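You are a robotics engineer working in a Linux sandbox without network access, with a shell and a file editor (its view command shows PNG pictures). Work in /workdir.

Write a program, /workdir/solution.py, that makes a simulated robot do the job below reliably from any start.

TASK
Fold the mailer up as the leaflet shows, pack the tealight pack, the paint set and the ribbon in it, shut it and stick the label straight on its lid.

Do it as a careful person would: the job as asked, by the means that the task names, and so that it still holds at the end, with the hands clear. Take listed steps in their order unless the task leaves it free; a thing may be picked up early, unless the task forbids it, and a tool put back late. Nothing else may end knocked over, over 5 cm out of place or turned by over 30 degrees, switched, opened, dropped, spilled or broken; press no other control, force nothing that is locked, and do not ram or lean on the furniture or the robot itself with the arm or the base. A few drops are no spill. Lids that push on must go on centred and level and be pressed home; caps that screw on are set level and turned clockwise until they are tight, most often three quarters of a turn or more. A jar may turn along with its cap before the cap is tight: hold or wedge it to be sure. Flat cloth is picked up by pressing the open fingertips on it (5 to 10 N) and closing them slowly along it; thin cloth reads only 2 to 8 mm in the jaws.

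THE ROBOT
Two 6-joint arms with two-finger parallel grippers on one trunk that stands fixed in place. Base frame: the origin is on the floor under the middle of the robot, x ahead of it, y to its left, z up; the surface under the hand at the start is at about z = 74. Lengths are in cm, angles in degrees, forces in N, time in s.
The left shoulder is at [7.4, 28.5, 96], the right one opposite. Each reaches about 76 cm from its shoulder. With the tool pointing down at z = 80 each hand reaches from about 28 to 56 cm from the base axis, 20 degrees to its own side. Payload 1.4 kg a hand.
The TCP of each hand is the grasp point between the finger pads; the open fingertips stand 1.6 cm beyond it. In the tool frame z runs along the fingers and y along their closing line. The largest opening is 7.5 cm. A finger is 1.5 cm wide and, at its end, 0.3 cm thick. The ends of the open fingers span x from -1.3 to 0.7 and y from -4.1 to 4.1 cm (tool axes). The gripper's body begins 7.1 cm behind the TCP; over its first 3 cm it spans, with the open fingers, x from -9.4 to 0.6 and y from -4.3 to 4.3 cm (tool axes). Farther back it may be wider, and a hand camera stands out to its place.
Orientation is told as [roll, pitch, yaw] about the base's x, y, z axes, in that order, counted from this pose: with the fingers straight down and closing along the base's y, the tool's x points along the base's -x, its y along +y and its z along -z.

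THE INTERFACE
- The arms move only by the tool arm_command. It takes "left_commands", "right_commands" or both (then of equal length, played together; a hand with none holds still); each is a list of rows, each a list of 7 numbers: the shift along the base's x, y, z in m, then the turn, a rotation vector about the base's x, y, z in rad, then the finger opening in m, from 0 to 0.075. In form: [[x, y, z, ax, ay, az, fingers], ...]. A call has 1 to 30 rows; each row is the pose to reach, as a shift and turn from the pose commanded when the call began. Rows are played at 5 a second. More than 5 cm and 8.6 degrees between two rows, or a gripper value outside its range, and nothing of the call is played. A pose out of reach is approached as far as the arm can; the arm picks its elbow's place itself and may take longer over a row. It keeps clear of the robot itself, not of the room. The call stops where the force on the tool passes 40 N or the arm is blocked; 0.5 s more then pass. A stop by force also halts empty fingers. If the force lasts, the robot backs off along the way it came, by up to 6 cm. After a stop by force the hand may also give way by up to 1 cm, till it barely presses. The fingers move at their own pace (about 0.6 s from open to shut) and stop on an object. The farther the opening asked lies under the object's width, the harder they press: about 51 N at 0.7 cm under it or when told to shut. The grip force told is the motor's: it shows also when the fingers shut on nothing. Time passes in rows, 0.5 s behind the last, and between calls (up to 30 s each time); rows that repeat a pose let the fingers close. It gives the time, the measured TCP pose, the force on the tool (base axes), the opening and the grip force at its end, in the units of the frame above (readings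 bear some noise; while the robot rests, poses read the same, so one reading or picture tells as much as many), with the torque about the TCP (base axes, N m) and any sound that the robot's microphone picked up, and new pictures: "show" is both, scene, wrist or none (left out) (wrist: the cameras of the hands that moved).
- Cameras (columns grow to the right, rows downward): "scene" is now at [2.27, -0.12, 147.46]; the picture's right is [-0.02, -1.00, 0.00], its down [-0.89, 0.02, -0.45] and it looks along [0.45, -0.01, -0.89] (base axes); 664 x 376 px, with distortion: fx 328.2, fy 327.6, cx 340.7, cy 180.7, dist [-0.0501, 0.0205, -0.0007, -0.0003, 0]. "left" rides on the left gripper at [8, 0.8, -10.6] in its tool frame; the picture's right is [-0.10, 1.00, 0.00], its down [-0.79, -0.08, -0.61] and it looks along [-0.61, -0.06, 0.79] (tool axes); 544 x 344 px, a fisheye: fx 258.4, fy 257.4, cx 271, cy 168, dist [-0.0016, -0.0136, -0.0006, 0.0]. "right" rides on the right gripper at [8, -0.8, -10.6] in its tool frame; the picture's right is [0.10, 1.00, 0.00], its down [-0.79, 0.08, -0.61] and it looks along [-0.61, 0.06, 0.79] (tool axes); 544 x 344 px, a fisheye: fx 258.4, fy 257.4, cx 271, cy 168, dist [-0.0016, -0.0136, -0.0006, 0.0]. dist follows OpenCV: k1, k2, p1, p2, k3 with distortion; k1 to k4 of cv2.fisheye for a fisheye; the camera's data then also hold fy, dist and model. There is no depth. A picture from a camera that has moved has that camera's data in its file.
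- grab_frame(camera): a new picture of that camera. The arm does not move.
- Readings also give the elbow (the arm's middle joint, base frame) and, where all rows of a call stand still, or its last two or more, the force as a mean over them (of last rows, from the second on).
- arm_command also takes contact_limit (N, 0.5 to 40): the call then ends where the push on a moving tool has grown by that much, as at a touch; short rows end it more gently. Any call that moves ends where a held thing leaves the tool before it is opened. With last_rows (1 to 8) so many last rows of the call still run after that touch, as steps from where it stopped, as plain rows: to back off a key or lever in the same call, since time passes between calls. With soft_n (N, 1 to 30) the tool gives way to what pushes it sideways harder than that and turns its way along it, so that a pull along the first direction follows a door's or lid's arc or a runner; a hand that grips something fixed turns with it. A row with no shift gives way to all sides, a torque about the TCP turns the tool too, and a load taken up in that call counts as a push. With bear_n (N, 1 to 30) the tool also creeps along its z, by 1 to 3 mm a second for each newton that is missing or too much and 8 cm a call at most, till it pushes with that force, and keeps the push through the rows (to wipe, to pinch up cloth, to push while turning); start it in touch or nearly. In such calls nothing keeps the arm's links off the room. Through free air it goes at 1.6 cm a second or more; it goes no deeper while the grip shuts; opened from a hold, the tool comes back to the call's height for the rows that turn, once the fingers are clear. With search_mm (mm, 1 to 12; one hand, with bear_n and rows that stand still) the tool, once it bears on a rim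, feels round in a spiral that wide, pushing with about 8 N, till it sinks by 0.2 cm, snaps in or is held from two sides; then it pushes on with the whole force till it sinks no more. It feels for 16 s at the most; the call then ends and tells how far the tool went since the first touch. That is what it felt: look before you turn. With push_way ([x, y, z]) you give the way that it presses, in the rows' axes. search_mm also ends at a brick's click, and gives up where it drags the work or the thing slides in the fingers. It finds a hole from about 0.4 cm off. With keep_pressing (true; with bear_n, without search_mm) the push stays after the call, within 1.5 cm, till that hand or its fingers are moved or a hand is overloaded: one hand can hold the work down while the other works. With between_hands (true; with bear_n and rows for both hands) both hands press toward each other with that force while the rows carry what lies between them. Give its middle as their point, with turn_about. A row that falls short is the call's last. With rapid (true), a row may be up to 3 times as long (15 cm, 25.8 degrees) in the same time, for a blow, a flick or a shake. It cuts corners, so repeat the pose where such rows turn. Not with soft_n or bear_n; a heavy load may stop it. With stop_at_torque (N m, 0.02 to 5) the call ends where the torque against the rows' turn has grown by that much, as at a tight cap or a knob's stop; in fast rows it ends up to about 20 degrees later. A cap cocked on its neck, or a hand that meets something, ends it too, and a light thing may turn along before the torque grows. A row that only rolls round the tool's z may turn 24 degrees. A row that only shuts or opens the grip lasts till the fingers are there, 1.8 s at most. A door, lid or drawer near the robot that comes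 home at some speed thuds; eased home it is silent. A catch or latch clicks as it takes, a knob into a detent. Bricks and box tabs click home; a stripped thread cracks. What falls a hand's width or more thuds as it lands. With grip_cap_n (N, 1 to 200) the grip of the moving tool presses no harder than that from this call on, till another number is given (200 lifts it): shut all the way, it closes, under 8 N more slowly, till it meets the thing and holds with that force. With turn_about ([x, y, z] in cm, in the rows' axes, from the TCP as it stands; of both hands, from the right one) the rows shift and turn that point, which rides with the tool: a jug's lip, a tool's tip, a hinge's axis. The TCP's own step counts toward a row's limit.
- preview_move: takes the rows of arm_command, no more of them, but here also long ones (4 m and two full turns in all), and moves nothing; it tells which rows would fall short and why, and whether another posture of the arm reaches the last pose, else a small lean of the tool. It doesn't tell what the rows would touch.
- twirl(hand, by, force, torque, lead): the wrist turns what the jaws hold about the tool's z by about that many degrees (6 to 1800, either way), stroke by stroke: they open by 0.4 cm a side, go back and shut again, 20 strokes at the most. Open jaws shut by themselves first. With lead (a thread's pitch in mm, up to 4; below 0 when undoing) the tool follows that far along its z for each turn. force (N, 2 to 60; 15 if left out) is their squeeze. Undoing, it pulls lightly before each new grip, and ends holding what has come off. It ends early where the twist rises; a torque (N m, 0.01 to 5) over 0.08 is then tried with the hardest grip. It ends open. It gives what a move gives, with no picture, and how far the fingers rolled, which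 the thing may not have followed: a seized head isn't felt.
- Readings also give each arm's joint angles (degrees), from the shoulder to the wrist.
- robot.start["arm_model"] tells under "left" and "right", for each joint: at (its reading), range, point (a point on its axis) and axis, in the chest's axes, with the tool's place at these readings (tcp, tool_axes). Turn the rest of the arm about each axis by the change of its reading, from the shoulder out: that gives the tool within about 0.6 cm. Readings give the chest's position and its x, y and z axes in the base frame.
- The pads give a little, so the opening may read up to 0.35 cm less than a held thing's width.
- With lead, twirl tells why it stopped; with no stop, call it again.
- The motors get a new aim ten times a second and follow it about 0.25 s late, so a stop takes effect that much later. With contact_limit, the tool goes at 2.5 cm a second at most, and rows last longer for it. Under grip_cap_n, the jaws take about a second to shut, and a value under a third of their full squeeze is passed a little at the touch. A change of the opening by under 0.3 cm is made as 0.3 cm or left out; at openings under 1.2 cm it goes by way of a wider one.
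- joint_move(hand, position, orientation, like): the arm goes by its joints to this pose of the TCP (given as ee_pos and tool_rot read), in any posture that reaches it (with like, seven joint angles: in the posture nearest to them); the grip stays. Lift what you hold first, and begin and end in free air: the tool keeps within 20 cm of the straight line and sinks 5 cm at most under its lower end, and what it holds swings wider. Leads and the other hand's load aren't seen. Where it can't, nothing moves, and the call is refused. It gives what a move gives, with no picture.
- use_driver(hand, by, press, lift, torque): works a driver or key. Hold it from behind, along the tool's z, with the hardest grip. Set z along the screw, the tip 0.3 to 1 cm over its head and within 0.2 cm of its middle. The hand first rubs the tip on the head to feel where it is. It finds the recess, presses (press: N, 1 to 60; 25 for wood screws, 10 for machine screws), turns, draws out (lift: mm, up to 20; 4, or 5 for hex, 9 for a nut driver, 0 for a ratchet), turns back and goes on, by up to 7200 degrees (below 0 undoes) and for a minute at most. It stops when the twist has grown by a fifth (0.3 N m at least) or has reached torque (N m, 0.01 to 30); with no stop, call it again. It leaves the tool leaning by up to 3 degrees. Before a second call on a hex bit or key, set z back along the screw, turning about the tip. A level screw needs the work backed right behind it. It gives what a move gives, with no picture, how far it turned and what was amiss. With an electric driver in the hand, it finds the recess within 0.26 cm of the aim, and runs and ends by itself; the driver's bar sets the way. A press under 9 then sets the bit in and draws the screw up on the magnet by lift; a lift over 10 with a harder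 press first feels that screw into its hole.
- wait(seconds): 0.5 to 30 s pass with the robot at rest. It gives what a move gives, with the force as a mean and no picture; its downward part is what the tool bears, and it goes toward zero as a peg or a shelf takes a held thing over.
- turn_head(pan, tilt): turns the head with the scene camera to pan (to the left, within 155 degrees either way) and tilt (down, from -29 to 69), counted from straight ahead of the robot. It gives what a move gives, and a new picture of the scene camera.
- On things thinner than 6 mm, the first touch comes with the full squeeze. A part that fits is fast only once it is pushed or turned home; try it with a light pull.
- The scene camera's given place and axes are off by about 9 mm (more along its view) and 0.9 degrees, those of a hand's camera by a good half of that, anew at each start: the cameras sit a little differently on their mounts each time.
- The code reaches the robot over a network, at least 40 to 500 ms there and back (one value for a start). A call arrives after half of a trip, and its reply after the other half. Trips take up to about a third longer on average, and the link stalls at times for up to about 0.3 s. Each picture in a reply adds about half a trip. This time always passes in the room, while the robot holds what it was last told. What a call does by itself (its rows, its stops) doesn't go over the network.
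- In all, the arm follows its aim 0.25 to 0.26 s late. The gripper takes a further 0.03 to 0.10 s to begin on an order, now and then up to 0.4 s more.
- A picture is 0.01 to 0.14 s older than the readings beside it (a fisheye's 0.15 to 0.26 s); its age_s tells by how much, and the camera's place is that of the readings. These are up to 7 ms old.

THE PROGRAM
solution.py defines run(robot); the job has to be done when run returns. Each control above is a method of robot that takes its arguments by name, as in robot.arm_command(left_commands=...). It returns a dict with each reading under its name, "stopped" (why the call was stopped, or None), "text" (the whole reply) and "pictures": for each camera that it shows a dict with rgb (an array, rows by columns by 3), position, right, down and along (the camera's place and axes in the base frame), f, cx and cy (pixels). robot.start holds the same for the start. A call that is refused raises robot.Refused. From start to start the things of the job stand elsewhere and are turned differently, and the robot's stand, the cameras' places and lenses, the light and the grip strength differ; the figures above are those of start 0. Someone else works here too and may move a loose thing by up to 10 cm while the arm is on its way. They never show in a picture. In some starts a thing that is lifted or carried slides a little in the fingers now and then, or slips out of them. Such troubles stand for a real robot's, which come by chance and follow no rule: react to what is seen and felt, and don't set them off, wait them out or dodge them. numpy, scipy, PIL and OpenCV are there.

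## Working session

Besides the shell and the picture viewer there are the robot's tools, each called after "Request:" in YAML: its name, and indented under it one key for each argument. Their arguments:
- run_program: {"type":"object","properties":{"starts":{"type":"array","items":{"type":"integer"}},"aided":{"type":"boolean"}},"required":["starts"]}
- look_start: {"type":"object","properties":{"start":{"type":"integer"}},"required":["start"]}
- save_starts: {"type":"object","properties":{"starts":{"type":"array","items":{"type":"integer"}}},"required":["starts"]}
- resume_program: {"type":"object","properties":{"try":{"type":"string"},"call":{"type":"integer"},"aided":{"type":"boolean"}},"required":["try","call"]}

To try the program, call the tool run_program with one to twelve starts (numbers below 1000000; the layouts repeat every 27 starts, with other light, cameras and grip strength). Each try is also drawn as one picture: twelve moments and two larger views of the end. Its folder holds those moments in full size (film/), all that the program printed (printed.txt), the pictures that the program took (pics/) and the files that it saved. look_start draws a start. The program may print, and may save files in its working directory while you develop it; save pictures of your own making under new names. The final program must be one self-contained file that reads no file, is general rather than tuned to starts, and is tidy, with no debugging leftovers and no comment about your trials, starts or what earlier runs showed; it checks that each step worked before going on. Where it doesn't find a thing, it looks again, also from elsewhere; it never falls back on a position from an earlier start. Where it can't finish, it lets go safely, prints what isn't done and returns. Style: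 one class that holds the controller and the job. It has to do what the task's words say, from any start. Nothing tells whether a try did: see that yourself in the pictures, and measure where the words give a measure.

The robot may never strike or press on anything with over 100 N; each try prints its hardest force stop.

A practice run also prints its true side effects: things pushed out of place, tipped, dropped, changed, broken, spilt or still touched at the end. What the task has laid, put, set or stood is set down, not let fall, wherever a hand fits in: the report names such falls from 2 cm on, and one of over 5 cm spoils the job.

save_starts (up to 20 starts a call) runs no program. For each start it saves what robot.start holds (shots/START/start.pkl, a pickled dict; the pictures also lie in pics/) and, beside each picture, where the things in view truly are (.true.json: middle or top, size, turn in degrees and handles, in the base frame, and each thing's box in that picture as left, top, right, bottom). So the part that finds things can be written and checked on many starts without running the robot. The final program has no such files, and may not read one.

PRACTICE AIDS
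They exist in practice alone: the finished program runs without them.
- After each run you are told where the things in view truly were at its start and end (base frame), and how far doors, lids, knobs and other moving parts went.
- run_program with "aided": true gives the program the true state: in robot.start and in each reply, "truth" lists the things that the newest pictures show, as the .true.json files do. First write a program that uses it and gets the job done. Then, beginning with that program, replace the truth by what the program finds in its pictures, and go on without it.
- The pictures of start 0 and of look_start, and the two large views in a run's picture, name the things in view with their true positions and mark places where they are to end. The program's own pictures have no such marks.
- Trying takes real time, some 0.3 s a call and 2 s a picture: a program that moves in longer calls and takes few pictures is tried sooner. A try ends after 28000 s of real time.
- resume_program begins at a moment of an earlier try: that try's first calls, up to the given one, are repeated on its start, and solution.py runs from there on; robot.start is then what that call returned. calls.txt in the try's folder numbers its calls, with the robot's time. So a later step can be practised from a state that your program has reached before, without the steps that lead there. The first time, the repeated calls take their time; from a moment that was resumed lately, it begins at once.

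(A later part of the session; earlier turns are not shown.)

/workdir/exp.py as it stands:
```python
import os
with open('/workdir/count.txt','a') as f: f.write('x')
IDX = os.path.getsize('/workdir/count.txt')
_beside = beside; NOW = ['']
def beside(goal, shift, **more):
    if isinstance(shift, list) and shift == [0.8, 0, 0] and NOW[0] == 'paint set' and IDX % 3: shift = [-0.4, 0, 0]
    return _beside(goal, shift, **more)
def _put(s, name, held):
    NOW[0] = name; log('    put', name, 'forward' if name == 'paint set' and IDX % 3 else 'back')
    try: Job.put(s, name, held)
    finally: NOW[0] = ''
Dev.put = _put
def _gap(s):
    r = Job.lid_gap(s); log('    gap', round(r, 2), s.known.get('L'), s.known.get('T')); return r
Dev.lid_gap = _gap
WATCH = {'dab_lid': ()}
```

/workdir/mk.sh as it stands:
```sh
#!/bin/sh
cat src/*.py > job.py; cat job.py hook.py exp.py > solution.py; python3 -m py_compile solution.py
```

Request:
run_program:
  starts: [225,216,203,198,177,164]
  aided: true

```text
start 225: the program ran to its end; ended at 1339 s after 1088 calls; force stops 0; side effects: none; picture: runs/147_start225/film.png
truly, at the start (base frame, cm): mailer middle [40.0, 1.7, 74.1], turned -66.0 degrees; tealight pack middle [63.8, -29.8, 75.9], turned 107.0 degrees; mailer inside top [40.3, 1.8, 74.3], turned -66.0 degrees; paint set middle [55.1, -32.1, 75.9], turned 100.0 degrees; ribbon middle [46.4, -34.3, 75.8], turned 104.0 degrees; label middle [49.5, 41.0, 81.5], turned -90.0 degrees; mailer left outer wall middle [34.7, 13.6, 74.1], turned to -0.0 degrees (shut 90.0, open 0.0); mailer left front ear middle [27.2, 9.2, 74.1], turned to -0.0 degrees (shut 90.0, open 0.0); mailer left wall top middle [33.3, 16.8, 74.1], turned to 0.0 degrees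 (shut 90.0, open 0.0); mailer left inner wall middle [31.9, 19.9, 74.1], turned to 0.0 degrees (shut 90.0, open 0.0); mailer left back ear middle [43.1, 16.1, 74.1], turned to 0.0 degrees (shut 90.0, open 0.0); mailer front wall middle [31.9, -1.9, 74.1], turned to 0.0 degrees (shut 90.0, open 0.0); mailer back wall middle [48.0, 5.2, 74.1], turned to -0.0 degrees (shut 90.0, open 0.0); mailer left lid wing middle [51.5, 18.8, 74.1], turned to 0.0 degrees (shut 90.0, open 0.0); mailer lid middle [55.9, 8.7, 74.1], turned to -0.0 degrees (shut 90.0, open 0.0); mailer right front ear middle [36.8, -12.8, 74.1], turned to -0.0 degrees (shut 90.0, open 0.0)
truly, at the end (base frame, cm): mailer middle [41.0, -2.6, 74.1], turned -93.0 degrees; tealight pack middle [42.5, 2.5, 75.3], turned 175.0 degrees; mailer inside top [41.4, -2.6, 74.3], turned -93.0 degrees; paint set middle [40.0, -9.3, 75.3], turned 175.0 degrees; ribbon middle [42.0, -3.5, 75.2], turned 106.0 degrees; label middle [49.5, 41.0, 81.5], turned -90.0 degrees; label feeder middle [54.5, 41.0, 77.7], turned -90.0 degrees; project board middle [55.1, -32.1, 74.4], turned 104.0 degrees; mailer right lid wing middle [43.8, -10.9, 86.0], turned to 102.1 degrees (shut 90.0, open 0.0); mailer right wall top middle [40.5, -12.1, 80.5], turned to 88.4 degrees (shut 90.0, open 0.0); mailer right outer wall middle [40.4, -12.4, 77.3], turned to 89.6 degrees (shut 90.0, open 0.0); mailer right inner wall middle [40.5, -11.7, 77.4], turned to 91.0 degrees (shut 90.0, open 0.0); mailer left wall top middle [41.4, 6.9, 80.5], turned to 90.2 degrees (shut 90.0, open 0.0); mailer left lid wing middle [44.7, 5.5, 86.0], turned to 102.0 degrees (shut 90.0, open 0.0); mailer left outer wall middle [41.5, 7.3, 77.3], turned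 to 89.6 degrees (shut 90.0, open 0.0); mailer left inner wall middle [41.4, 6.6, 77.4], turned to 89.2 degrees (shut 90.0, open 0.0)
truly, parts that move: mailer left outer wall turns from 90 (shut) to 0 (open) degrees: -0 at the start, -0 to 90.4 on the way, 89.6 at the end; mailer left front ear turns from 90 (shut) to 0 (open) degrees: -0 at the start, -0.8 to 171.7 on the way, 89.5 at the end; mailer left wall top turns from 90 (shut) to 0 (open) degrees: 0 at the start, 0 to 97.8 on the way, 90.2 at the end; mailer left inner wall turns from 90 (shut) to 0 (open) degrees: 0 at the start, 0 to 111.3 on the way, 89.2 at the end; mailer left back ear turns from 90 (shut) to 0 (open) degrees: 0 at the start, -39.8 to 171.9 on the way, 89.5 at the end; mailer front wall turns from 90 (shut) to 0 (open) degrees: 0 at the start, 0 to 116.9 on the way, 90 at the end; mailer back wall turns from 90 (shut) to 0 (open) degrees: -0 at the start, -0.2 to 161.6 on the way, 90.2 at the end; mailer left lid wing turns from 90 (shut) to 0 (open) degrees: 0 at the start, 0 to 172 on the way, 102 at the end
Trying to shut the lid: something is in the lid's way.
Trying to shut the lid: something is in the lid's way.
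Trying to shut the lid: something is in the lid's way.

start 216: the program ran to its end; ended at 1170 s after 998 calls; force stops 0; side effects: none; picture: runs/147_start216/film.png
truly, at the start (base frame, cm): mailer middle [35.5, 4.3, 74.1], turned -86.0 degrees; tealight pack middle [34.2, -44.4, 75.9], turned -28.0 degrees; mailer inside top [35.9, 4.3, 74.3], turned -86.0 degrees; paint set middle [38.8, -36.7, 75.9], turned -35.0 degrees; ribbon middle [43.3, -28.9, 75.8], turned -31.0 degrees; label middle [44.5, 41.0, 81.5], turned -90.0 degrees; mailer right inner wall middle [36.8, -15.6, 74.1], turned to 0.0 degrees (shut 90.0, open 0.0); mailer right wall top middle [36.6, -12.2, 74.1], turned to 0.0 degrees (shut 90.0, open 0.0); mailer right outer wall middle [36.4, -8.7, 74.1], turned to -0.0 degrees (shut 90.0, open 0.0); mailer right front ear middle [27.7, -8.3, 74.1], turned to -0.0 degrees (shut 90.0, open 0.0); project board middle [38.8, -36.7, 74.4], turned -31.0 degrees; mailer right back ear middle [45.0, -7.1, 74.1], turned to 0.0 degrees (shut 90.0, open 0.0); label feeder middle [49.5, 41.0, 77.7], turned -90.0 degrees; mailer left inner wall middle [34.2, 24.1, 74.1], turned to 0.0 degrees (shut 90.0, open 0.0); mailer left wall top middle [34.4, 20.7, 74.1], turned to 0.0 degrees (shut 90.0, open 0.0); mailer right lid wing middle [53.7, -5.6, 74.1], turned to 0.0 degrees (shut 90.0, open 0.0)
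truly, at the end (base frame, cm): label middle [38.3, -2.7, 80.4], turned -90.0 degrees; project board middle [38.8, -36.7, 74.4], turned -31.0 degrees; label feeder middle [49.5, 41.0, 77.7], turned -90.0 degrees; mailer right wall top middle [38.3, -11.8, 80.5], turned to 88.3 degrees (shut 90.0, open 0.0); mailer right outer wall middle [38.3, -12.1, 77.3], turned to 89.6 degrees (shut 90.0, open 0.0); mailer right inner wall middle [38.3, -11.4, 77.4], turned to 91.1 degrees (shut 90.0, open 0.0); yellow t-shirt middle [61.7, -52.9, 77.4], its own corners (two of the hem, then the upper outer ends) [[71.4, -49.7, 74.3], [62.1, -49.4, 74.1], [54.8, -45.7, 74.4], [65.1, -62.5, 74.1]], the middle of its top edge [52.2, -57.0, 75.1], 23% lying open; mailer left wall top middle [38.6, 7.3, 80.4], turned to 91.8 degrees (shut 90.0, open 0.0); mailer left outer wall middle [38.6, 7.6, 77.3], turned to 89.6 degrees (shut 90.0, open 0.0); mailer left inner wall middle [38.6, 6.9, 77.3], turned to 87.5 degrees (shut 90.0, open 0.0); mailer lid middle [38.5, -2.3, 80.2], turned to 91.3 degrees (shut 90.0, open 0.0)
truly, parts that move: mailer right inner wall turns from 90 (shut) to 0 (open) degrees: 0 at the start, 0 to 111.1 on the way, 91.1 at the end; mailer right wall top turns from 90 (shut) to 0 (open) degrees: 0 at the start, 0 to 97.7 on the way, 88.3 at the end; mailer right outer wall turns from 90 (shut) to 0 (open) degrees: -0 at the start, -1.1 to 90.4 on the way, 89.6 at the end; mailer right front ear turns from 90 (shut) to 0 (open) degrees: -0 at the start, -0 to 169.2 on the way, 89.5 at the end; mailer right back ear turns from 90 (shut) to 0 (open) degrees: 0 at the start, -78 to 166.7 on the way, 89.5 at the end; mailer left inner wall turns from 90 (shut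) to 0 (open) degrees: 0 at the start, 0 to 111.2 on the way, 87.5 at the end; mailer left wall top turns from 90 (shut) to 0 (open) degrees: 0 at the start, 0 to 97.8 on the way, 91.8 at the end; mailer right lid wing turns from 90 (shut) to 0 (open) degrees: 0 at the start, -18.5 to 172 on the way, 93.4 at the end

start 203: the program ran to its end; ended at 935 s after 942 calls; force stops 0; side effects: none; picture: runs/147_start203/film.png
truly, at the start (base frame, cm): mailer middle [32.1, 11.3, 74.1], turned -100.0 degrees; tealight pack middle [30.1, -22.8, 75.9], turned -103.0 degrees; mailer inside top [32.5, 11.2, 74.3], turned -100.0 degrees; paint set middle [38.7, -25.3, 75.9], turned -110.0 degrees; ribbon middle [47.4, -27.7, 75.8], turned -106.0 degrees; label middle [39.5, 46.0, 81.5], turned -90.0 degrees; mailer left outer wall middle [34.3, 24.1, 74.1], turned to -0.0 degrees (shut 90.0, open 0.0); mailer left back ear middle [42.7, 21.7, 74.1], turned to 0.0 degrees (shut 90.0, open 0.0); mailer left wall top middle [34.9, 27.5, 74.1], turned to 0.0 degrees (shut 90.0, open 0.0); mailer left front ear middle [25.6, 24.6, 74.1], turned to -0.0 degrees (shut 90.0, open 0.0); mailer back wall middle [40.8, 9.8, 74.1], turned to -0.0 degrees (shut 90.0, open 0.0); mailer left inner wall middle [35.5, 30.9, 74.1], turned to 0.0 degrees (shut 90.0, open 0.0); mailer front wall middle [23.5, 12.7, 74.1], turned to 0.0 degrees (shut 90.0, open 0.0); mailer left lid wing middle [51.2, 19.2, 74.1], turned to 0.0 degrees (shut 90.0, open 0.0); mailer lid middle [49.3, 8.4, 74.1], turned to -0.0 degrees (shut 90.0, open 0.0); mailer right outer wall middle [30.0, -1.5, 74.1], turned to -0.0 degrees (shut 90.0, open 0.0)
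truly, at the end (base frame, cm): mailer middle [38.5, -1.3, 74.1], turned -86.0 degrees; label middle [38.1, -1.7, 80.4], turned -87.0 degrees; label feeder middle [44.5, 46.0, 77.7], turned -90.0 degrees; project board middle [38.7, -25.3, 74.4], turned -106.0 degrees; yellow t-shirt middle [56.7, -47.9, 77.4], its own corners (two of the hem, then the upper outer ends) [[66.4, -44.7, 74.3], [57.1, -44.4, 74.1], [49.8, -40.7, 74.4], [60.1, -57.5, 74.1]], the middle of its top edge [47.2, -52.0, 75.1], 23% lying open; mailer right wall top middle [39.2, -10.8, 80.4], turned to 90.5 degrees (shut 90.0, open 0.0); mailer right outer wall middle [39.2, -11.2, 77.3], turned to 89.6 degrees (shut 90.0, open 0.0); mailer right inner wall middle [39.2, -10.5, 77.3], turned to 88.9 degrees (shut 90.0, open 0.0); mailer right lid wing middle [39.2, -9.9, 77.9], turned to 92.3 degrees (shut 90.0, open 0.0); mailer left wall top middle [37.8, 8.2, 80.5], turned to 90.4 degrees (shut 90.0, open 0.0); mailer left outer wall middle [37.7, 8.5, 77.3], turned to 89.6 degrees (shut 90.0, open 0.0); mailer left inner wall middle [37.8, 7.8, 77.3], turned to 88.9 degrees (shut 90.0, open 0.0); mailer lid middle [38.5, -1.3, 80.2], turned to 91.2 degrees (shut 90.0, open 0.0); mailer front wall middle [32.8, -1.8, 77.3], turned to 89.2 degrees (shut 90.0, open 0.0)
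truly, parts that move: mailer left outer wall turns from 90 (shut) to 0 (open) degrees: -0 at the start, -0 to 90.4 on the way, 89.6 at the end; mailer left back ear turns from 90 (shut) to 0 (open) degrees: 0 at the start, -25.4 to 168.7 on the way, 89.5 at the end; mailer left wall top turns from 90 (shut) to 0 (open) degrees: 0 at the start, 0 to 98.1 on the way, 90.4 at the end; mailer left front ear turns from 90 (shut) to 0 (open) degrees: -0 at the start, -0.5 to 170.3 on the way, 89.5 at the end; mailer back wall turns from 90 (shut) to 0 (open) degrees: -0 at the start, -0.2 to 154.6 on the way, 91.2 at the end; mailer left inner wall turns from 90 (shut) to 0 (open) degrees: 0 at the start, 0 to 110.6 on the way, 88.9 at the end; mailer front wall turns from 90 (shut) to 0 (open) degrees: 0 at the start, 0 to 116.6 on the way, 89.2 at the end; mailer left lid wing turns from 90 (shut) to 0 (open) degrees: 0 at the start, 0 to 172 on the way, 92.6 at the end

start 198: the program ran to its end; ended at 896 s after 875 calls; force stops 0; side effects: none; picture: runs/147_start198/film.png
truly, at the start (base frame, cm): mailer middle [40.0, 1.7, 74.1], turned -66.0 degrees; tealight pack middle [63.8, -29.8, 75.9], turned 107.0 degrees; mailer inside top [40.3, 1.8, 74.3], turned -66.0 degrees; paint set middle [55.1, -32.1, 75.9], turned 100.0 degrees; ribbon middle [46.4, -34.3, 75.8], turned 104.0 degrees; label middle [49.5, 41.0, 81.5], turned -90.0 degrees; mailer left front ear middle [27.2, 9.2, 74.1], turned to -0.0 degrees (shut 90.0, open 0.0); mailer left outer wall middle [34.7, 13.6, 74.1], turned to -0.0 degrees (shut 90.0, open 0.0); mailer left wall top middle [33.3, 16.8, 74.1], turned to 0.0 degrees (shut 90.0, open 0.0); mailer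 left inner wall middle [31.9, 19.9, 74.1], turned to 0.0 degrees (shut 90.0, open 0.0); mailer front wall middle [31.9, -1.9, 74.1], turned to 0.0 degrees (shut 90.0, open 0.0); mailer left back ear middle [43.1, 16.1, 74.1], turned to 0.0 degrees (shut 90.0, open 0.0); mailer back wall middle [48.0, 5.2, 74.1], turned to -0.0 degrees (shut 90.0, open 0.0); mailer right front ear middle [36.8, -12.8, 74.1], turned to -0.0 degrees (shut 90.0, open 0.0); mailer right outer wall middle [45.2, -10.2, 74.1], turned to -0.0 degrees (shut 90.0, open 0.0); mailer left lid wing middle [51.5, 18.8, 74.1], turned to 0.0 degrees (shut 90.0, open 0.0)
truly, at the end (base frame, cm): label middle [39.2, -0.4, 80.4], turned -94.0 degrees; label feeder middle [54.5, 41.0, 77.7], turned -90.0 degrees; project board middle [55.1, -32.1, 74.4], turned 104.0 degrees; mailer right wall top middle [38.8, -9.6, 80.5], turned to 89.2 degrees (shut 90.0, open 0.0); mailer left wall top middle [39.3, 9.4, 80.4], turned to 90.5 degrees (shut 90.0, open 0.0); mailer right outer wall middle [38.8, -9.9, 77.3], turned to 89.6 degrees (shut 90.0, open 0.0); mailer right inner wall middle [38.8, -9.2, 77.4], turned to 90.1 degrees (shut 90.0, open 0.0); mailer left outer wall middle [39.3, 9.8, 77.3], turned to 89.6 degrees (shut 90.0, open 0.0); mailer left inner wall middle [39.3, 9.0, 77.3], turned to 88.8 degrees (shut 90.0, open 0.0); yellow t-shirt middle [66.7, -52.9, 77.4], its own corners (two of the hem, then the upper outer ends) [[76.4, -49.7, 74.3], [67.1, -49.4, 74.1], [59.8, -45.7, 74.4], [70.1, -62.5, 74.1]], the middle of its top edge [57.2, -57.0, 75.1], 23% lying open
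truly, parts that move: mailer left front ear turns from 90 (shut) to 0 (open) degrees: -0 at the start, -0.6 to 169.8 on the way, 89.5 at the end; mailer left outer wall turns from 90 (shut) to 0 (open) degrees: -0 at the start, -0 to 90.4 on the way, 89.6 at the end; mailer left wall top turns from 90 (shut) to 0 (open) degrees: 0 at the start, 0 to 97.8 on the way, 90.5 at the end; mailer left inner wall turns from 90 (shut) to 0 (open) degrees: 0 at the start, 0 to 111.2 on the way, 88.8 at the end; mailer front wall turns from 90 (shut) to 0 (open) degrees: 0 at the start, 0 to 116.4 on the way, 89.2 at the end; mailer left back ear turns from 90 (shut) to 0 (open) degrees: 0 at the start, -37.8 to 171.7 on the way, 89.5 at the end; mailer back wall turns from 90 (shut) to 0 (open) degrees: -0 at the start, -0.2 to 161.3 on the way, 91.2 at the end; mailer right front ear turns from 90 (shut) to 0 (open) degrees: -0 at the start, -0 to 169.7 on the way, 89.5 at the end

start 177: the program ran to its end; ended at 876 s after 892 calls; force stops 0; side effects: none; picture: runs/147_start177/film.png
truly, at the start (base frame, cm): mailer middle [45.8, -2.8, 74.1], turned -69.0 degrees; tealight pack middle [57.5, -34.1, 75.9], turned 160.0 degrees; mailer inside top [46.2, -2.7, 74.3], turned -69.0 degrees; paint set middle [54.0, -42.4, 75.9], turned 153.0 degrees; ribbon middle [50.6, -50.8, 75.8], turned 157.0 degrees; label middle [54.5, 36.0, 81.5], turned -90.0 degrees; mailer left front ear middle [33.4, 5.2, 74.1], turned to -0.0 degrees (shut 90.0, open 0.0); mailer front wall middle [37.7, -6.0, 74.1], turned to 0.0 degrees (shut 90.0, open 0.0); mailer left outer wall middle [41.1, 9.3, 74.1], turned to -0.0 degrees (shut 90.0, open 0.0);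 mailer left wall top middle [39.8, 12.5, 74.1], turned to 0.0 degrees (shut 90.0, open 0.0); mailer left inner wall middle [38.5, 15.7, 74.1], turned to 0.0 degrees (shut 90.0, open 0.0); mailer left back ear middle [49.5, 11.5, 74.1], turned to 0.0 degrees (shut 90.0, open 0.0); mailer right front ear middle [42.2, -17.2, 74.1], turned to -0.0 degrees (shut 90.0, open 0.0); mailer back wall middle [54.0, 0.4, 74.1], turned to -0.0 degrees (shut 90.0, open 0.0); mailer right outer wall middle [50.6, -14.9, 74.1], turned to -0.0 degrees (shut 90.0, open 0.0); project board middle [54.0, -42.4, 74.4], turned 157.0 degrees
truly, at the end (base frame, cm): label middle [41.7, 0.1, 80.4], turned -91.0 degrees; project board middle [54.0, -42.4, 74.4], turned 157.0 degrees; label feeder middle [59.5, 36.0, 77.7], turned -90.0 degrees; mailer right wall top middle [41.5, -9.6, 80.4], turned to 91.3 degrees (shut 90.0, open 0.0); mailer left wall top middle [41.4, 9.4, 80.4], turned to 90.6 degrees (shut 90.0, open 0.0); mailer right outer wall middle [41.5, -10.0, 77.3], turned to 89.6 degrees (shut 90.0, open 0.0); mailer right inner wall middle [41.5, -9.2, 77.3], turned to 88.0 degrees (shut 90.0, open 0.0); mailer left outer wall middle [41.4, 9.7, 77.3], turned to 89.6 degrees (shut 90.0, open 0.0); mailer left inner wall middle [41.4, 9.0, 77.3], turned to 88.8 degrees (shut 90.0, open 0.0)
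truly, parts that move: mailer left front ear turns from 90 (shut) to 0 (open) degrees: -0 at the start, -0.6 to 170.2 on the way, 89.5 at the end; mailer front wall turns from 90 (shut) to 0 (open) degrees: 0 at the start, 0 to 115.3 on the way, 89.2 at the end; mailer left outer wall turns from 90 (shut) to 0 (open) degrees: -0 at the start, -0 to 90.4 on the way, 89.6 at the end; mailer left wall top turns from 90 (shut) to 0 (open) degrees: 0 at the start, 0 to 97.9 on the way, 90.6 at the end; mailer left inner wall turns from 90 (shut) to 0 (open) degrees: 0 at the start, 0 to 104.6 on the way, 88.8 at the end; mailer left back ear turns from 90 (shut) to 0 (open) degrees: 0 at the start, -37 to 171.8 on the way, 89.5 at the end; mailer right front ear turns from 90 (shut) to 0 (open) degrees: -0 at the start, -0 to 170.7 on the way, 89.5 at the end; mailer back wall turns from 90 (shut) to 0 (open) degrees: -0 at the start, -0.2 to 161.3 on the way, 91.2 at the end

start 164: the program ran to its end; ended at 1001 s after 989 calls; force stops 0; side effects: none; picture: runs/147_start164/film.png
truly, at the start (base frame, cm): mailer middle [42.1, -15.1, 74.1], turned -64.0 degrees; tealight pack middle [37.3, -41.8, 75.9], turned -108.0 degrees; mailer inside top [42.4, -14.9, 74.3], turned -64.0 degrees; paint set middle [45.7, -45.0, 75.9], turned -115.0 degrees; ribbon middle [54.1, -48.1, 75.8], turned -111.0 degrees; label middle [49.5, 26.0, 81.5], turned -90.0 degrees; mailer left inner wall middle [33.3, 2.8, 74.1], turned to 0.0 degrees (shut 90.0, open 0.0); mailer left wall top middle [34.8, -0.3, 74.1], turned to 0.0 degrees (shut 90.0, open 0.0); mailer left front ear middle [29.0, -8.1, 74.1], turned to -0.0 degrees (shut 90.0, open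 0.0); mailer left outer wall middle [36.4, -3.4, 74.1], turned to -0.0 degrees (shut 90.0, open 0.0); mailer right front ear middle [39.6, -29.7, 74.1], turned to -0.0 degrees (shut 90.0, open 0.0); mailer left back ear middle [44.6, -0.5, 74.1], turned to 0.0 degrees (shut 90.0, open 0.0); mailer front wall middle [34.2, -19.0, 74.1], turned to 0.0 degrees (shut 90.0, open 0.0); mailer right outer wall middle [47.8, -26.8, 74.1], turned to -0.0 degrees (shut 90.0, open 0.0); mailer right wall top middle [49.3, -29.9, 74.1], turned to 0.0 degrees (shut 90.0, open 0.0); project board middle [45.7, -45.0, 74.4], turned -111.0 degrees
truly, at the end (base frame, cm): mailer middle [38.1, -6.2, 74.1], turned -90.0 degrees; label middle [38.3, -6.1, 80.4], turned -93.0 degrees; project board middle [45.7, -45.0, 74.4], turned -111.0 degrees; mailer right wall top middle [38.0, -15.7, 80.5], turned to 90.0 degrees (shut 90.0, open 0.0); mailer right outer wall middle [38.0, -16.0, 77.3], turned to 89.6 degrees (shut 90.0, open 0.0); mailer right inner wall middle [38.0, -15.3, 77.4], turned to 89.4 degrees (shut 90.0, open 0.0); mailer right lid wing middle [38.1, -14.8, 77.9], turned to 93.1 degrees (shut 90.0, open 0.0); label feeder middle [54.5, 26.0, 77.7], turned -90.0 degrees; mailer lid middle [38.1, -6.2, 80.2], turned to 91.2 degrees (shut 90.0, open 0.0); mailer front wall middle [32.4, -6.2, 77.3], turned to 89.2 degrees (shut 90.0, open 0.0); mailer left wall top middle [38.1, 3.3, 80.4], turned to 91.3 degrees (shut 90.0, open 0.0); mailer back wall middle [43.6, -6.2, 77.3], turned to 91.2 degrees (shut 90.0, open 0.0); mailer left outer wall middle [38.1, 3.7, 77.3], turned to 89.6 degrees (shut 90.0, open 0.0); mailer left inner wall middle [38.1, 2.9, 77.3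], turned to 88.1 degrees (shut 90.0, open 0.0); mailer left lid wing middle [38.2, 2.4, 77.9], turned to 93.0 degrees (shut 90.0, open 0.0)
truly, parts that move: mailer left inner wall turns from 90 (shut) to 0 (open) degrees: 0 at the start, 0 to 110.7 on the way, 88.1 at the end; mailer left wall top turns from 90 (shut) to 0 (open) degrees: 0 at the start, 0 to 98.3 on the way, 91.3 at the end; mailer left front ear turns from 90 (shut) to 0 (open) degrees: -0 at the start, -0.6 to 170.5 on the way, 89.5 at the end; mailer left outer wall turns from 90 (shut) to 0 (open) degrees: -0 at the start, -0 to 90.3 on the way, 89.6 at the end; mailer right front ear turns from 90 (shut) to 0 (open) degrees: -0 at the start, -0 to 170.3 on the way, 89.5 at the end; mailer left back ear turns from 90 (shut) to 0 (open) degrees: 0 at the start, -37.9 to 171.8 on the way, 89.5 at the end; mailer front wall turns from 90 (shut) to 0 (open) degrees: 0 at the start, 0 to 117.7 on the way, 89.2 at the end; mailer right outer wall turns from 90 (shut) to 0 (open) degrees: -0 at the start, -0.9 to 90.4 on the way, 89.6 at the end
Trying to raise the front wall: a move was cut short: stopped in row 4 (left hand): the arm was blocked (hand on something outside); the commanded pose is now the measured one.
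```

```bash
cd /workdir; for d in runs/147_*; do echo "## $d"; grep "    put paint\|    gap\|TROUBLE\|FAILED" $d/log.txt | cut -c1-110 | tr '\n' ';'; echo; grep filling $d/log.txt | tail -1 | cut -c1-190; done; sed -n '/^== tea /,/^== lw /p' runs/147_start225/log.txt | grep "put:\|filling\|    put" | cut -c1-185 | sed -n '10,36p'
```

```text
## runs/147_start164
TROUBLE ['fold_front:1175', 'lift_front_edge:1082', 'work:427', 'move:1960', 'move:268', 'play:1954', 'play:34;    put paint set back;    gap -0.0 91 88;    gap 0.02 91 88;    gap -0.0 91 88;
    filling 84.27105 [('tealight pack', [1.1, 5.2, 1.3], 0.0, 0), ('paint set', [0.6, -5.7, 1.3], 179.0, 0), ('ribbon', [0.5, -0.6, 1.2], -89.0, 0)]
## runs/147_start177
    put paint set back;    gap 0.02 91 88;    gap 0.02 91 88;    gap 0.05 91 88;
    filling 84.491844 [('tealight pack', [0.6, 5.3, 1.3], -178.0, 0), ('paint set', [0.7, -5.8, 1.3], -180.0, 0), ('ribbon', [0.9, -0.6, 1.2], -175.0, 0)]
## runs/147_start198
    put paint set forward;    gap 0.12 91 88;    gap 0.15 91 88;    gap 0.07 91 88;
    filling 69.9505 [('tealight pack', [-0.2, 4.1, 1.3], -178.0, 0), ('paint set', [-0.5, -5.8, 1.3], 178.0, 0), ('ribbon', [1.2, -0.5, 1.2], 111.0, 0)]
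## runs/147_start203
    put paint set forward;    gap 0.1 91 88;    gap 0.1 91 88;    gap 0.02 91 88;
    filling 83.875465 [('tealight pack', [0.9, 5.2, 1.3], -178.0, 0), ('paint set', [0.1, -5.7, 1.3], -180.0, 0), ('ribbon', [0.8, -0.6, 1.2], -107.0, 0)]
## runs/147_start216
    put paint set forward;    gap 0.05 91 88;    gap 0.05 91 88;    gap 0.02 91 88;
    filling 83.34927 [('tealight pack', [0.7, 5.0, 1.3], -1.0, 0), ('paint set', [-0.8, -6.0, 1.3], -2.0, 0), ('ribbon', [0.6, -0.8, 1.2], -33.0, 0)]
## runs/147_start225
    put paint set forward;TROUBLE ['shut_lid:1680'] RuntimeError("something is in the lid's way");TROUBLE ['shut_lid:1680'] RuntimeError("something is in the lid's way");TROUBLE ['shut_lid:1680'] RuntimeError("something is in the lid's way");FAILED shut;
    filling 81.54324 [('tealight pack', [1.0, 5.5, 1.3], -179.0, 0), ('paint set', [-0.9, -5.5, 1.3], -179.0, 0), ('ribbon', [0.9, -0.3, 1.2], 114.0, 0)]
[404] put:1517   | d[-0.1,-0.1,0] R[-2.1,3.5,10.7]F[2,1,0]g4.8/0
[406] put:1520   | d[-0.1,-0.1,0] R[-0.7,-23.1,10.2]F[1,1,0]g0.0/42
    filling 36.6982 [('tealight pack', [0.9, 4.9, 1.3], 180.0, 0), ('paint set', [14.7, -31.2, 1.9], 100.0, 0), ('ribbon', [6.0, -33.5, 1.8], 104.0, 0)]
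    filling 36.790707 [('tealight pack', [0.8, 4.9, 1.3], 180.0, 0), ('paint set', [14.7, -31.2, 1.9], 100.0, 0), ('ribbon', [6.0, -33.5, 1.8], 104.0, 0)]
    put paint set forward
[439] put:1500   | d[-0.1,-0.1,1] R[14.8,-30.1,10.8]F[0,0,-1]g3.1/14
[441] put:1501   | d[-0.1,-0.1,1] R[-1.0,-23.0,10.0]F[0,0,0]g3.1/14
[444] put:1507   | d[-0.1,-0.1,1] R[0.3,-3.9,8.4]F[-1,-1,0]g3.1/14
[450] put:1509   | d[0.6,-0.4,4] R[1.3,-4.9,4.3]F[-1,0,-1]g3.1/14
[452] put:1512   | d[0.6,-0.4,4] R[0.4,-5.2,3.7]F[1,1,0]g3.1/14
[460] put:1514   | d[0.6,-0.4,4] R[-0.4,-5.6,1.1]F[-1,0,4]g3.1/14
[462] put:1516   | d[0.6,-0.4,4] R[-0.1,-5.4,1.1]F[-1,0,1]g3.8/0
[464] put:1517   | d[0.6,-0.4,4] R[-2.5,-3.3,10.2]F[0,0,0]g3.8/0
[466] put:1520   | d[0.6,-0.4,4] R[-0.9,-22.9,10.2]F[1,0,1]g0.0/42
    filling 61.319775 [('tealight pack', [0.8, 4.9, 1.3], -176.0, 0), ('paint set', [-1.0, -5.0, 1.3], 180.0, 0), ('ribbon', [3.3, -33.4, 1.8], 104.0, 0)]
    filling 60.72056 [('tealight pack', [0.8, 4.9, 1.3], -176.0, 0), ('paint set', [-1.0, -5.0, 1.3], 180.0, 0), ('ribbon', [3.3, -33.4, 1.8], 104.0, 0)]
    put ribbon back
[499] put:1500   | d[-0.1,-0.0,0] R[2.3,-33.3,11.2]F[-1,1,-1]g5.1/14
[501] put:1501   | d[-0.1,-0.0,0] R[-1.1,-23.2,9.9]F[0,0,0]g5.1/14
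[504] put:1507   | d[-0.1,-0.0,0] R[0.2,-0.2,8.2]F[-2,0,0]g5.1/14
[512] put:1509   | d[-0.1,-0.0,0] R[0.6,-0.2,3.6]F[0,1,-1]g5.1/14
[514] put:1512   | d[-0.1,-0.0,0] R[1.2,-0.4,3.2]F[-2,0,0]g5.1/14
[522] put:1514   | d[-0.1,-0.1,0] R[0.9,-0.5,0.7]F[0,0,1]g5.1/14
[524] put:1516   | d[-0.1,-0.1,0] R[1.0,-0.6,0.7]F[-1,1,0]g5.8/0
[526] put:1517   | d[-0.1,-0.1,0] R[-2.3,-0.3,10.3]F[1,-1,0]g5.8/0
[528] put:1520   | d[-0.1,-0.1,0] R[-1.1,-23.0,10.1]F[1,1,0]g0.0/39
    filling 81.54324 [('tealight pack', [1.0, 5.5, 1.3], -179.0, 0), ('paint set', [-0.9, -5.5, 1.3], -179.0, 0), ('ribbon', [0.9, -0.3, 1.2], 114.0, 0)]
```

```bash
cd /workdir; : > exp.py; ./mk.sh; cp job.py solution.py; cp job.py old/job_run148.py; rm -f count.txt; for d in runs/146_* runs/147_*; do echo $d $(stat -c %y $d/solution.py $(ls $d/pics/*.png | head -1) $d/film.png | cut -c12-19); done; sed -n '/^== shut /,$p' runs/147_start225/log.txt | grep -v "let_go\|fold_wing\|place" | cut -c1-135 | head -24; grep "^== shut\|^== rw" runs/147_*/log.txt | sed 's/ri=.*lbe=90//' | cut -c1-150
```

```text
runs/146_start219 20:14:33 00:00:00 00:00:00
runs/146_start221 20:14:49 00:00:00 00:00:00
runs/146_start222 20:14:33 00:00:00 00:00:00
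runs/146_start223 20:14:48 00:00:00 00:00:00
runs/146_start224 20:14:33 00:00:00 00:00:00
runs/146_start225 20:14:47 00:00:00 00:00:00
runs/146_start226 20:15:07 00:00:00 00:00:00
runs/146_start227 20:15:09 00:00:00 00:00:00
runs/146_start228 20:15:09 00:00:00 00:00:00
runs/146_start229 20:14:33 00:00:00 00:00:00
runs/146_start230 20:15:06 00:00:00 00:00:00
runs/146_start235 20:14:49 00:00:00 00:00:00
runs/147_start164 21:56:30 00:00:00 00:00:00
runs/147_start177 21:56:17 00:00:00 00:00:00
runs/147_start198 21:56:17 00:00:00 00:00:00
runs/147_start203 21:56:29 00:00:00 00:00:00
runs/147_start216 21:56:16 00:00:00 00:00:00
runs/147_start225 21:56:17 00:00:00 00:00:00
== shut call 670 t=858 cpu=26 [40.18 -1.77  1.4 ] li=89 lt=90 lo=90 lbe=90 rfe=90 ri=89 lw=95 rt=90 B=90 L=5 lfe=90 F=90 T=21 ro=90 rbe
[672] lid_angle:658   | d[-0.1,-0.1,0] L[-2.2,28.1,17.0]F[1,0,0]g0.0/38
    lid_angle -10
[676] shut_lid:1671  L=0 | d[-0.1,-0.1,0] L[4.9,13.2,19.9]F[-2,0,0]g6.5/0
[679] shut_lid:1672  T=29 L=-4 | d[-0.3,-0.1,0] L[4.9,0.1,17.7]F[-2,3,10]g3.3/0
[681] shut_lid:1675  T=34 L=4 | d[-0.4,-0.8,-1] L[3.1,-0.2,16.6]F[0,2,10]g3.3/0
[683] shut_lid:1675   | d[-0.4,-0.8,-1] L[3.1,-0.1,16.4]F[0,4,14]g3.3/0
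[685] shut_lid:1675   | d[-0.4,-0.8,-1] L[2.8,-0.0,16.3]F[0,4,17]g3.3/1
[687] shut_lid:1675  L=6 | d[-0.4,-0.8,-1] L[2.6,-0.0,16.2]F[-1,3,19]g3.3/1
[689] shut_lid:1675  T=30 L=8 | d[-0.4,-0.8,-1] L[2.0,0.1,15.9]F[-2,3,21]g3.3/0
[691] shut_lid:1676  T=24 L=-3 | d[-0.3,-0.9,-1] L[4.9,13.0,19.6]F[0,0,-1]g6.5/0
    fit 2 moved [-0.04 -0.86 -1.11] err [ 0.24  0.02 -0.34] {} 203 0
    fit 2 moved [-0.2   0.06  0.03] err [ 0.04  0.08 -0.31] {'lid': -18} 178 1
    fit 2 moved [ 0.02 -0.1  -0.69] err [ 0.16  0.02 -0.64] {} 230 55
    fit 2 moved [ 0.01 -0.07 -2.16] err [ 0.16 -0.05 -2.8 ] {'lid': -22} 171 0
    fit 2 moved [-0.27 -0.13 -1.11] err [-0.01 -0.08 -1.62] {} 204 0
TROUBLE ['shut_lid:1680'] RuntimeError("something is in the lid's way")
    relocated [39.78 -2.75 -3.46] {}
[795] lid_angle:658   | d[0.0,0.1,2] L[-4.4,28.0,17.1]F[1,1,0]g0.0/40
    fit 2 moved [0.12 0.12 1.18] err [ 0.1   0.04 -0.43] {} 218 54
    lid_angle -5
[799] shut_lid:1671   | d[-0.1,-0.0,0] L[4.8,13.2,20.0]F[-1,0,0]g6.5/0
    fit 2 moved [-0.03 -0.01 -0.25] err [ 0.08  0.02 -0.69] {} 205 55
[802] shut_lid:1672  T=28 L=-4 | d[-0.1,-0.0,1] L[4.9,0.0,17.8]F[-1,2,9]g3.3/0
runs/147_start164/log.txt:== rw call 724 t=764 cpu=28 [39.64 -5.85 -0.73] rfe=90  lw=93 lo=90 lt=91 li=88 T=85
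runs/147_start164/log.txt:== shut call 770 t=807 cpu=29 [39.2  -6.39 -2.55] rfe=90  lw=93 lo=90 lt=91 li=88 L=5 T=80 rw=93
runs/147_start177/log.txt:== rw call 633 t=651 cpu=27 [42.44 -1.02 -0.54] li=89 rfe=90 lt=91  lw=92 B=91 lfe=90 F=90 T=82 rbe=90
runs/147_start177/log.txt:== shut call 677 t=689 cpu=28 [42.08 -1.19 -1.12] li=89 rfe=90 lt=91  lw=92 B=90 L=5 lfe=90 F=90 T=81 rbe=90 rw=93
runs/147_start198/log.txt:== rw call 614 t=662 cpu=26 [40.76 -0.24 -2.73] li=89 lt=91 lo=90 lbe=90 rfe=90 ri=90 lw=93 rt=89 B=91 lfe=90 T=83 F=90 ro=9
runs/147_start198/log.txt:== shut call 658 t=702 cpu=27 [40.19 -1.06 -3.69] li=89 lt=91 lo=90 lbe=90 rfe=90 ri=90 lw=93 rt=89 B=90 L=5 lfe=90 T=83 F=9
runs/147_start203/log.txt:== rw call 669 t=699 cpu=27 [40.13 -1.04  0.6 ] li=89 lt=90 lfe=90 lo=90 lbe=90 F=90 lw=93 B=91 T=78 rfe=90 ro=90 rt=90 rbe=
runs/147_start203/log.txt:== shut call 713 t=738 cpu=28 [39.77 -1.93  2.24] li=89 lt=90 lfe=90 lo=90 lbe=90 F=90 lw=93 B=90 L=5 T=77 rfe=90 ro=90 rt=9
runs/147_start216/log.txt:== rw call 737 t=894 cpu=28 [39.26 -1.01  0.31] li=87 lt=92 lo=90 lfe=90  rt=88 lw=94 B=91 T=77 F=90 rbe=90 ro=90 rfe=90
runs/147_start216/log.txt:== shut call 781 t=941 cpu=29 [39.   -2.05 -1.34] li=87 lt=92 lo=90 lfe=90  rt=88 lw=94 B=90 L=5 T=77 F=90 rbe=90 ro=90 rfe=
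runs/147_start225/log.txt:== rw call 626 t=809 cpu=25 [40.23 -1.34  3.06] li=89 lt=90 lo=90 lbe=90 rfe=90 ri=89 lw=95 rt=90 B=91 lfe=90 F=90 T=21 ro=9
runs/147_start225/log.txt:== shut call 670 t=858 cpu=26 [40.18 -1.77  1.4 ] li=89 lt=90 lo=90 lbe=90 rfe=90 ri=89 lw=95 rt=90 B=90 L=5 lfe=90 F=90 T=2
```

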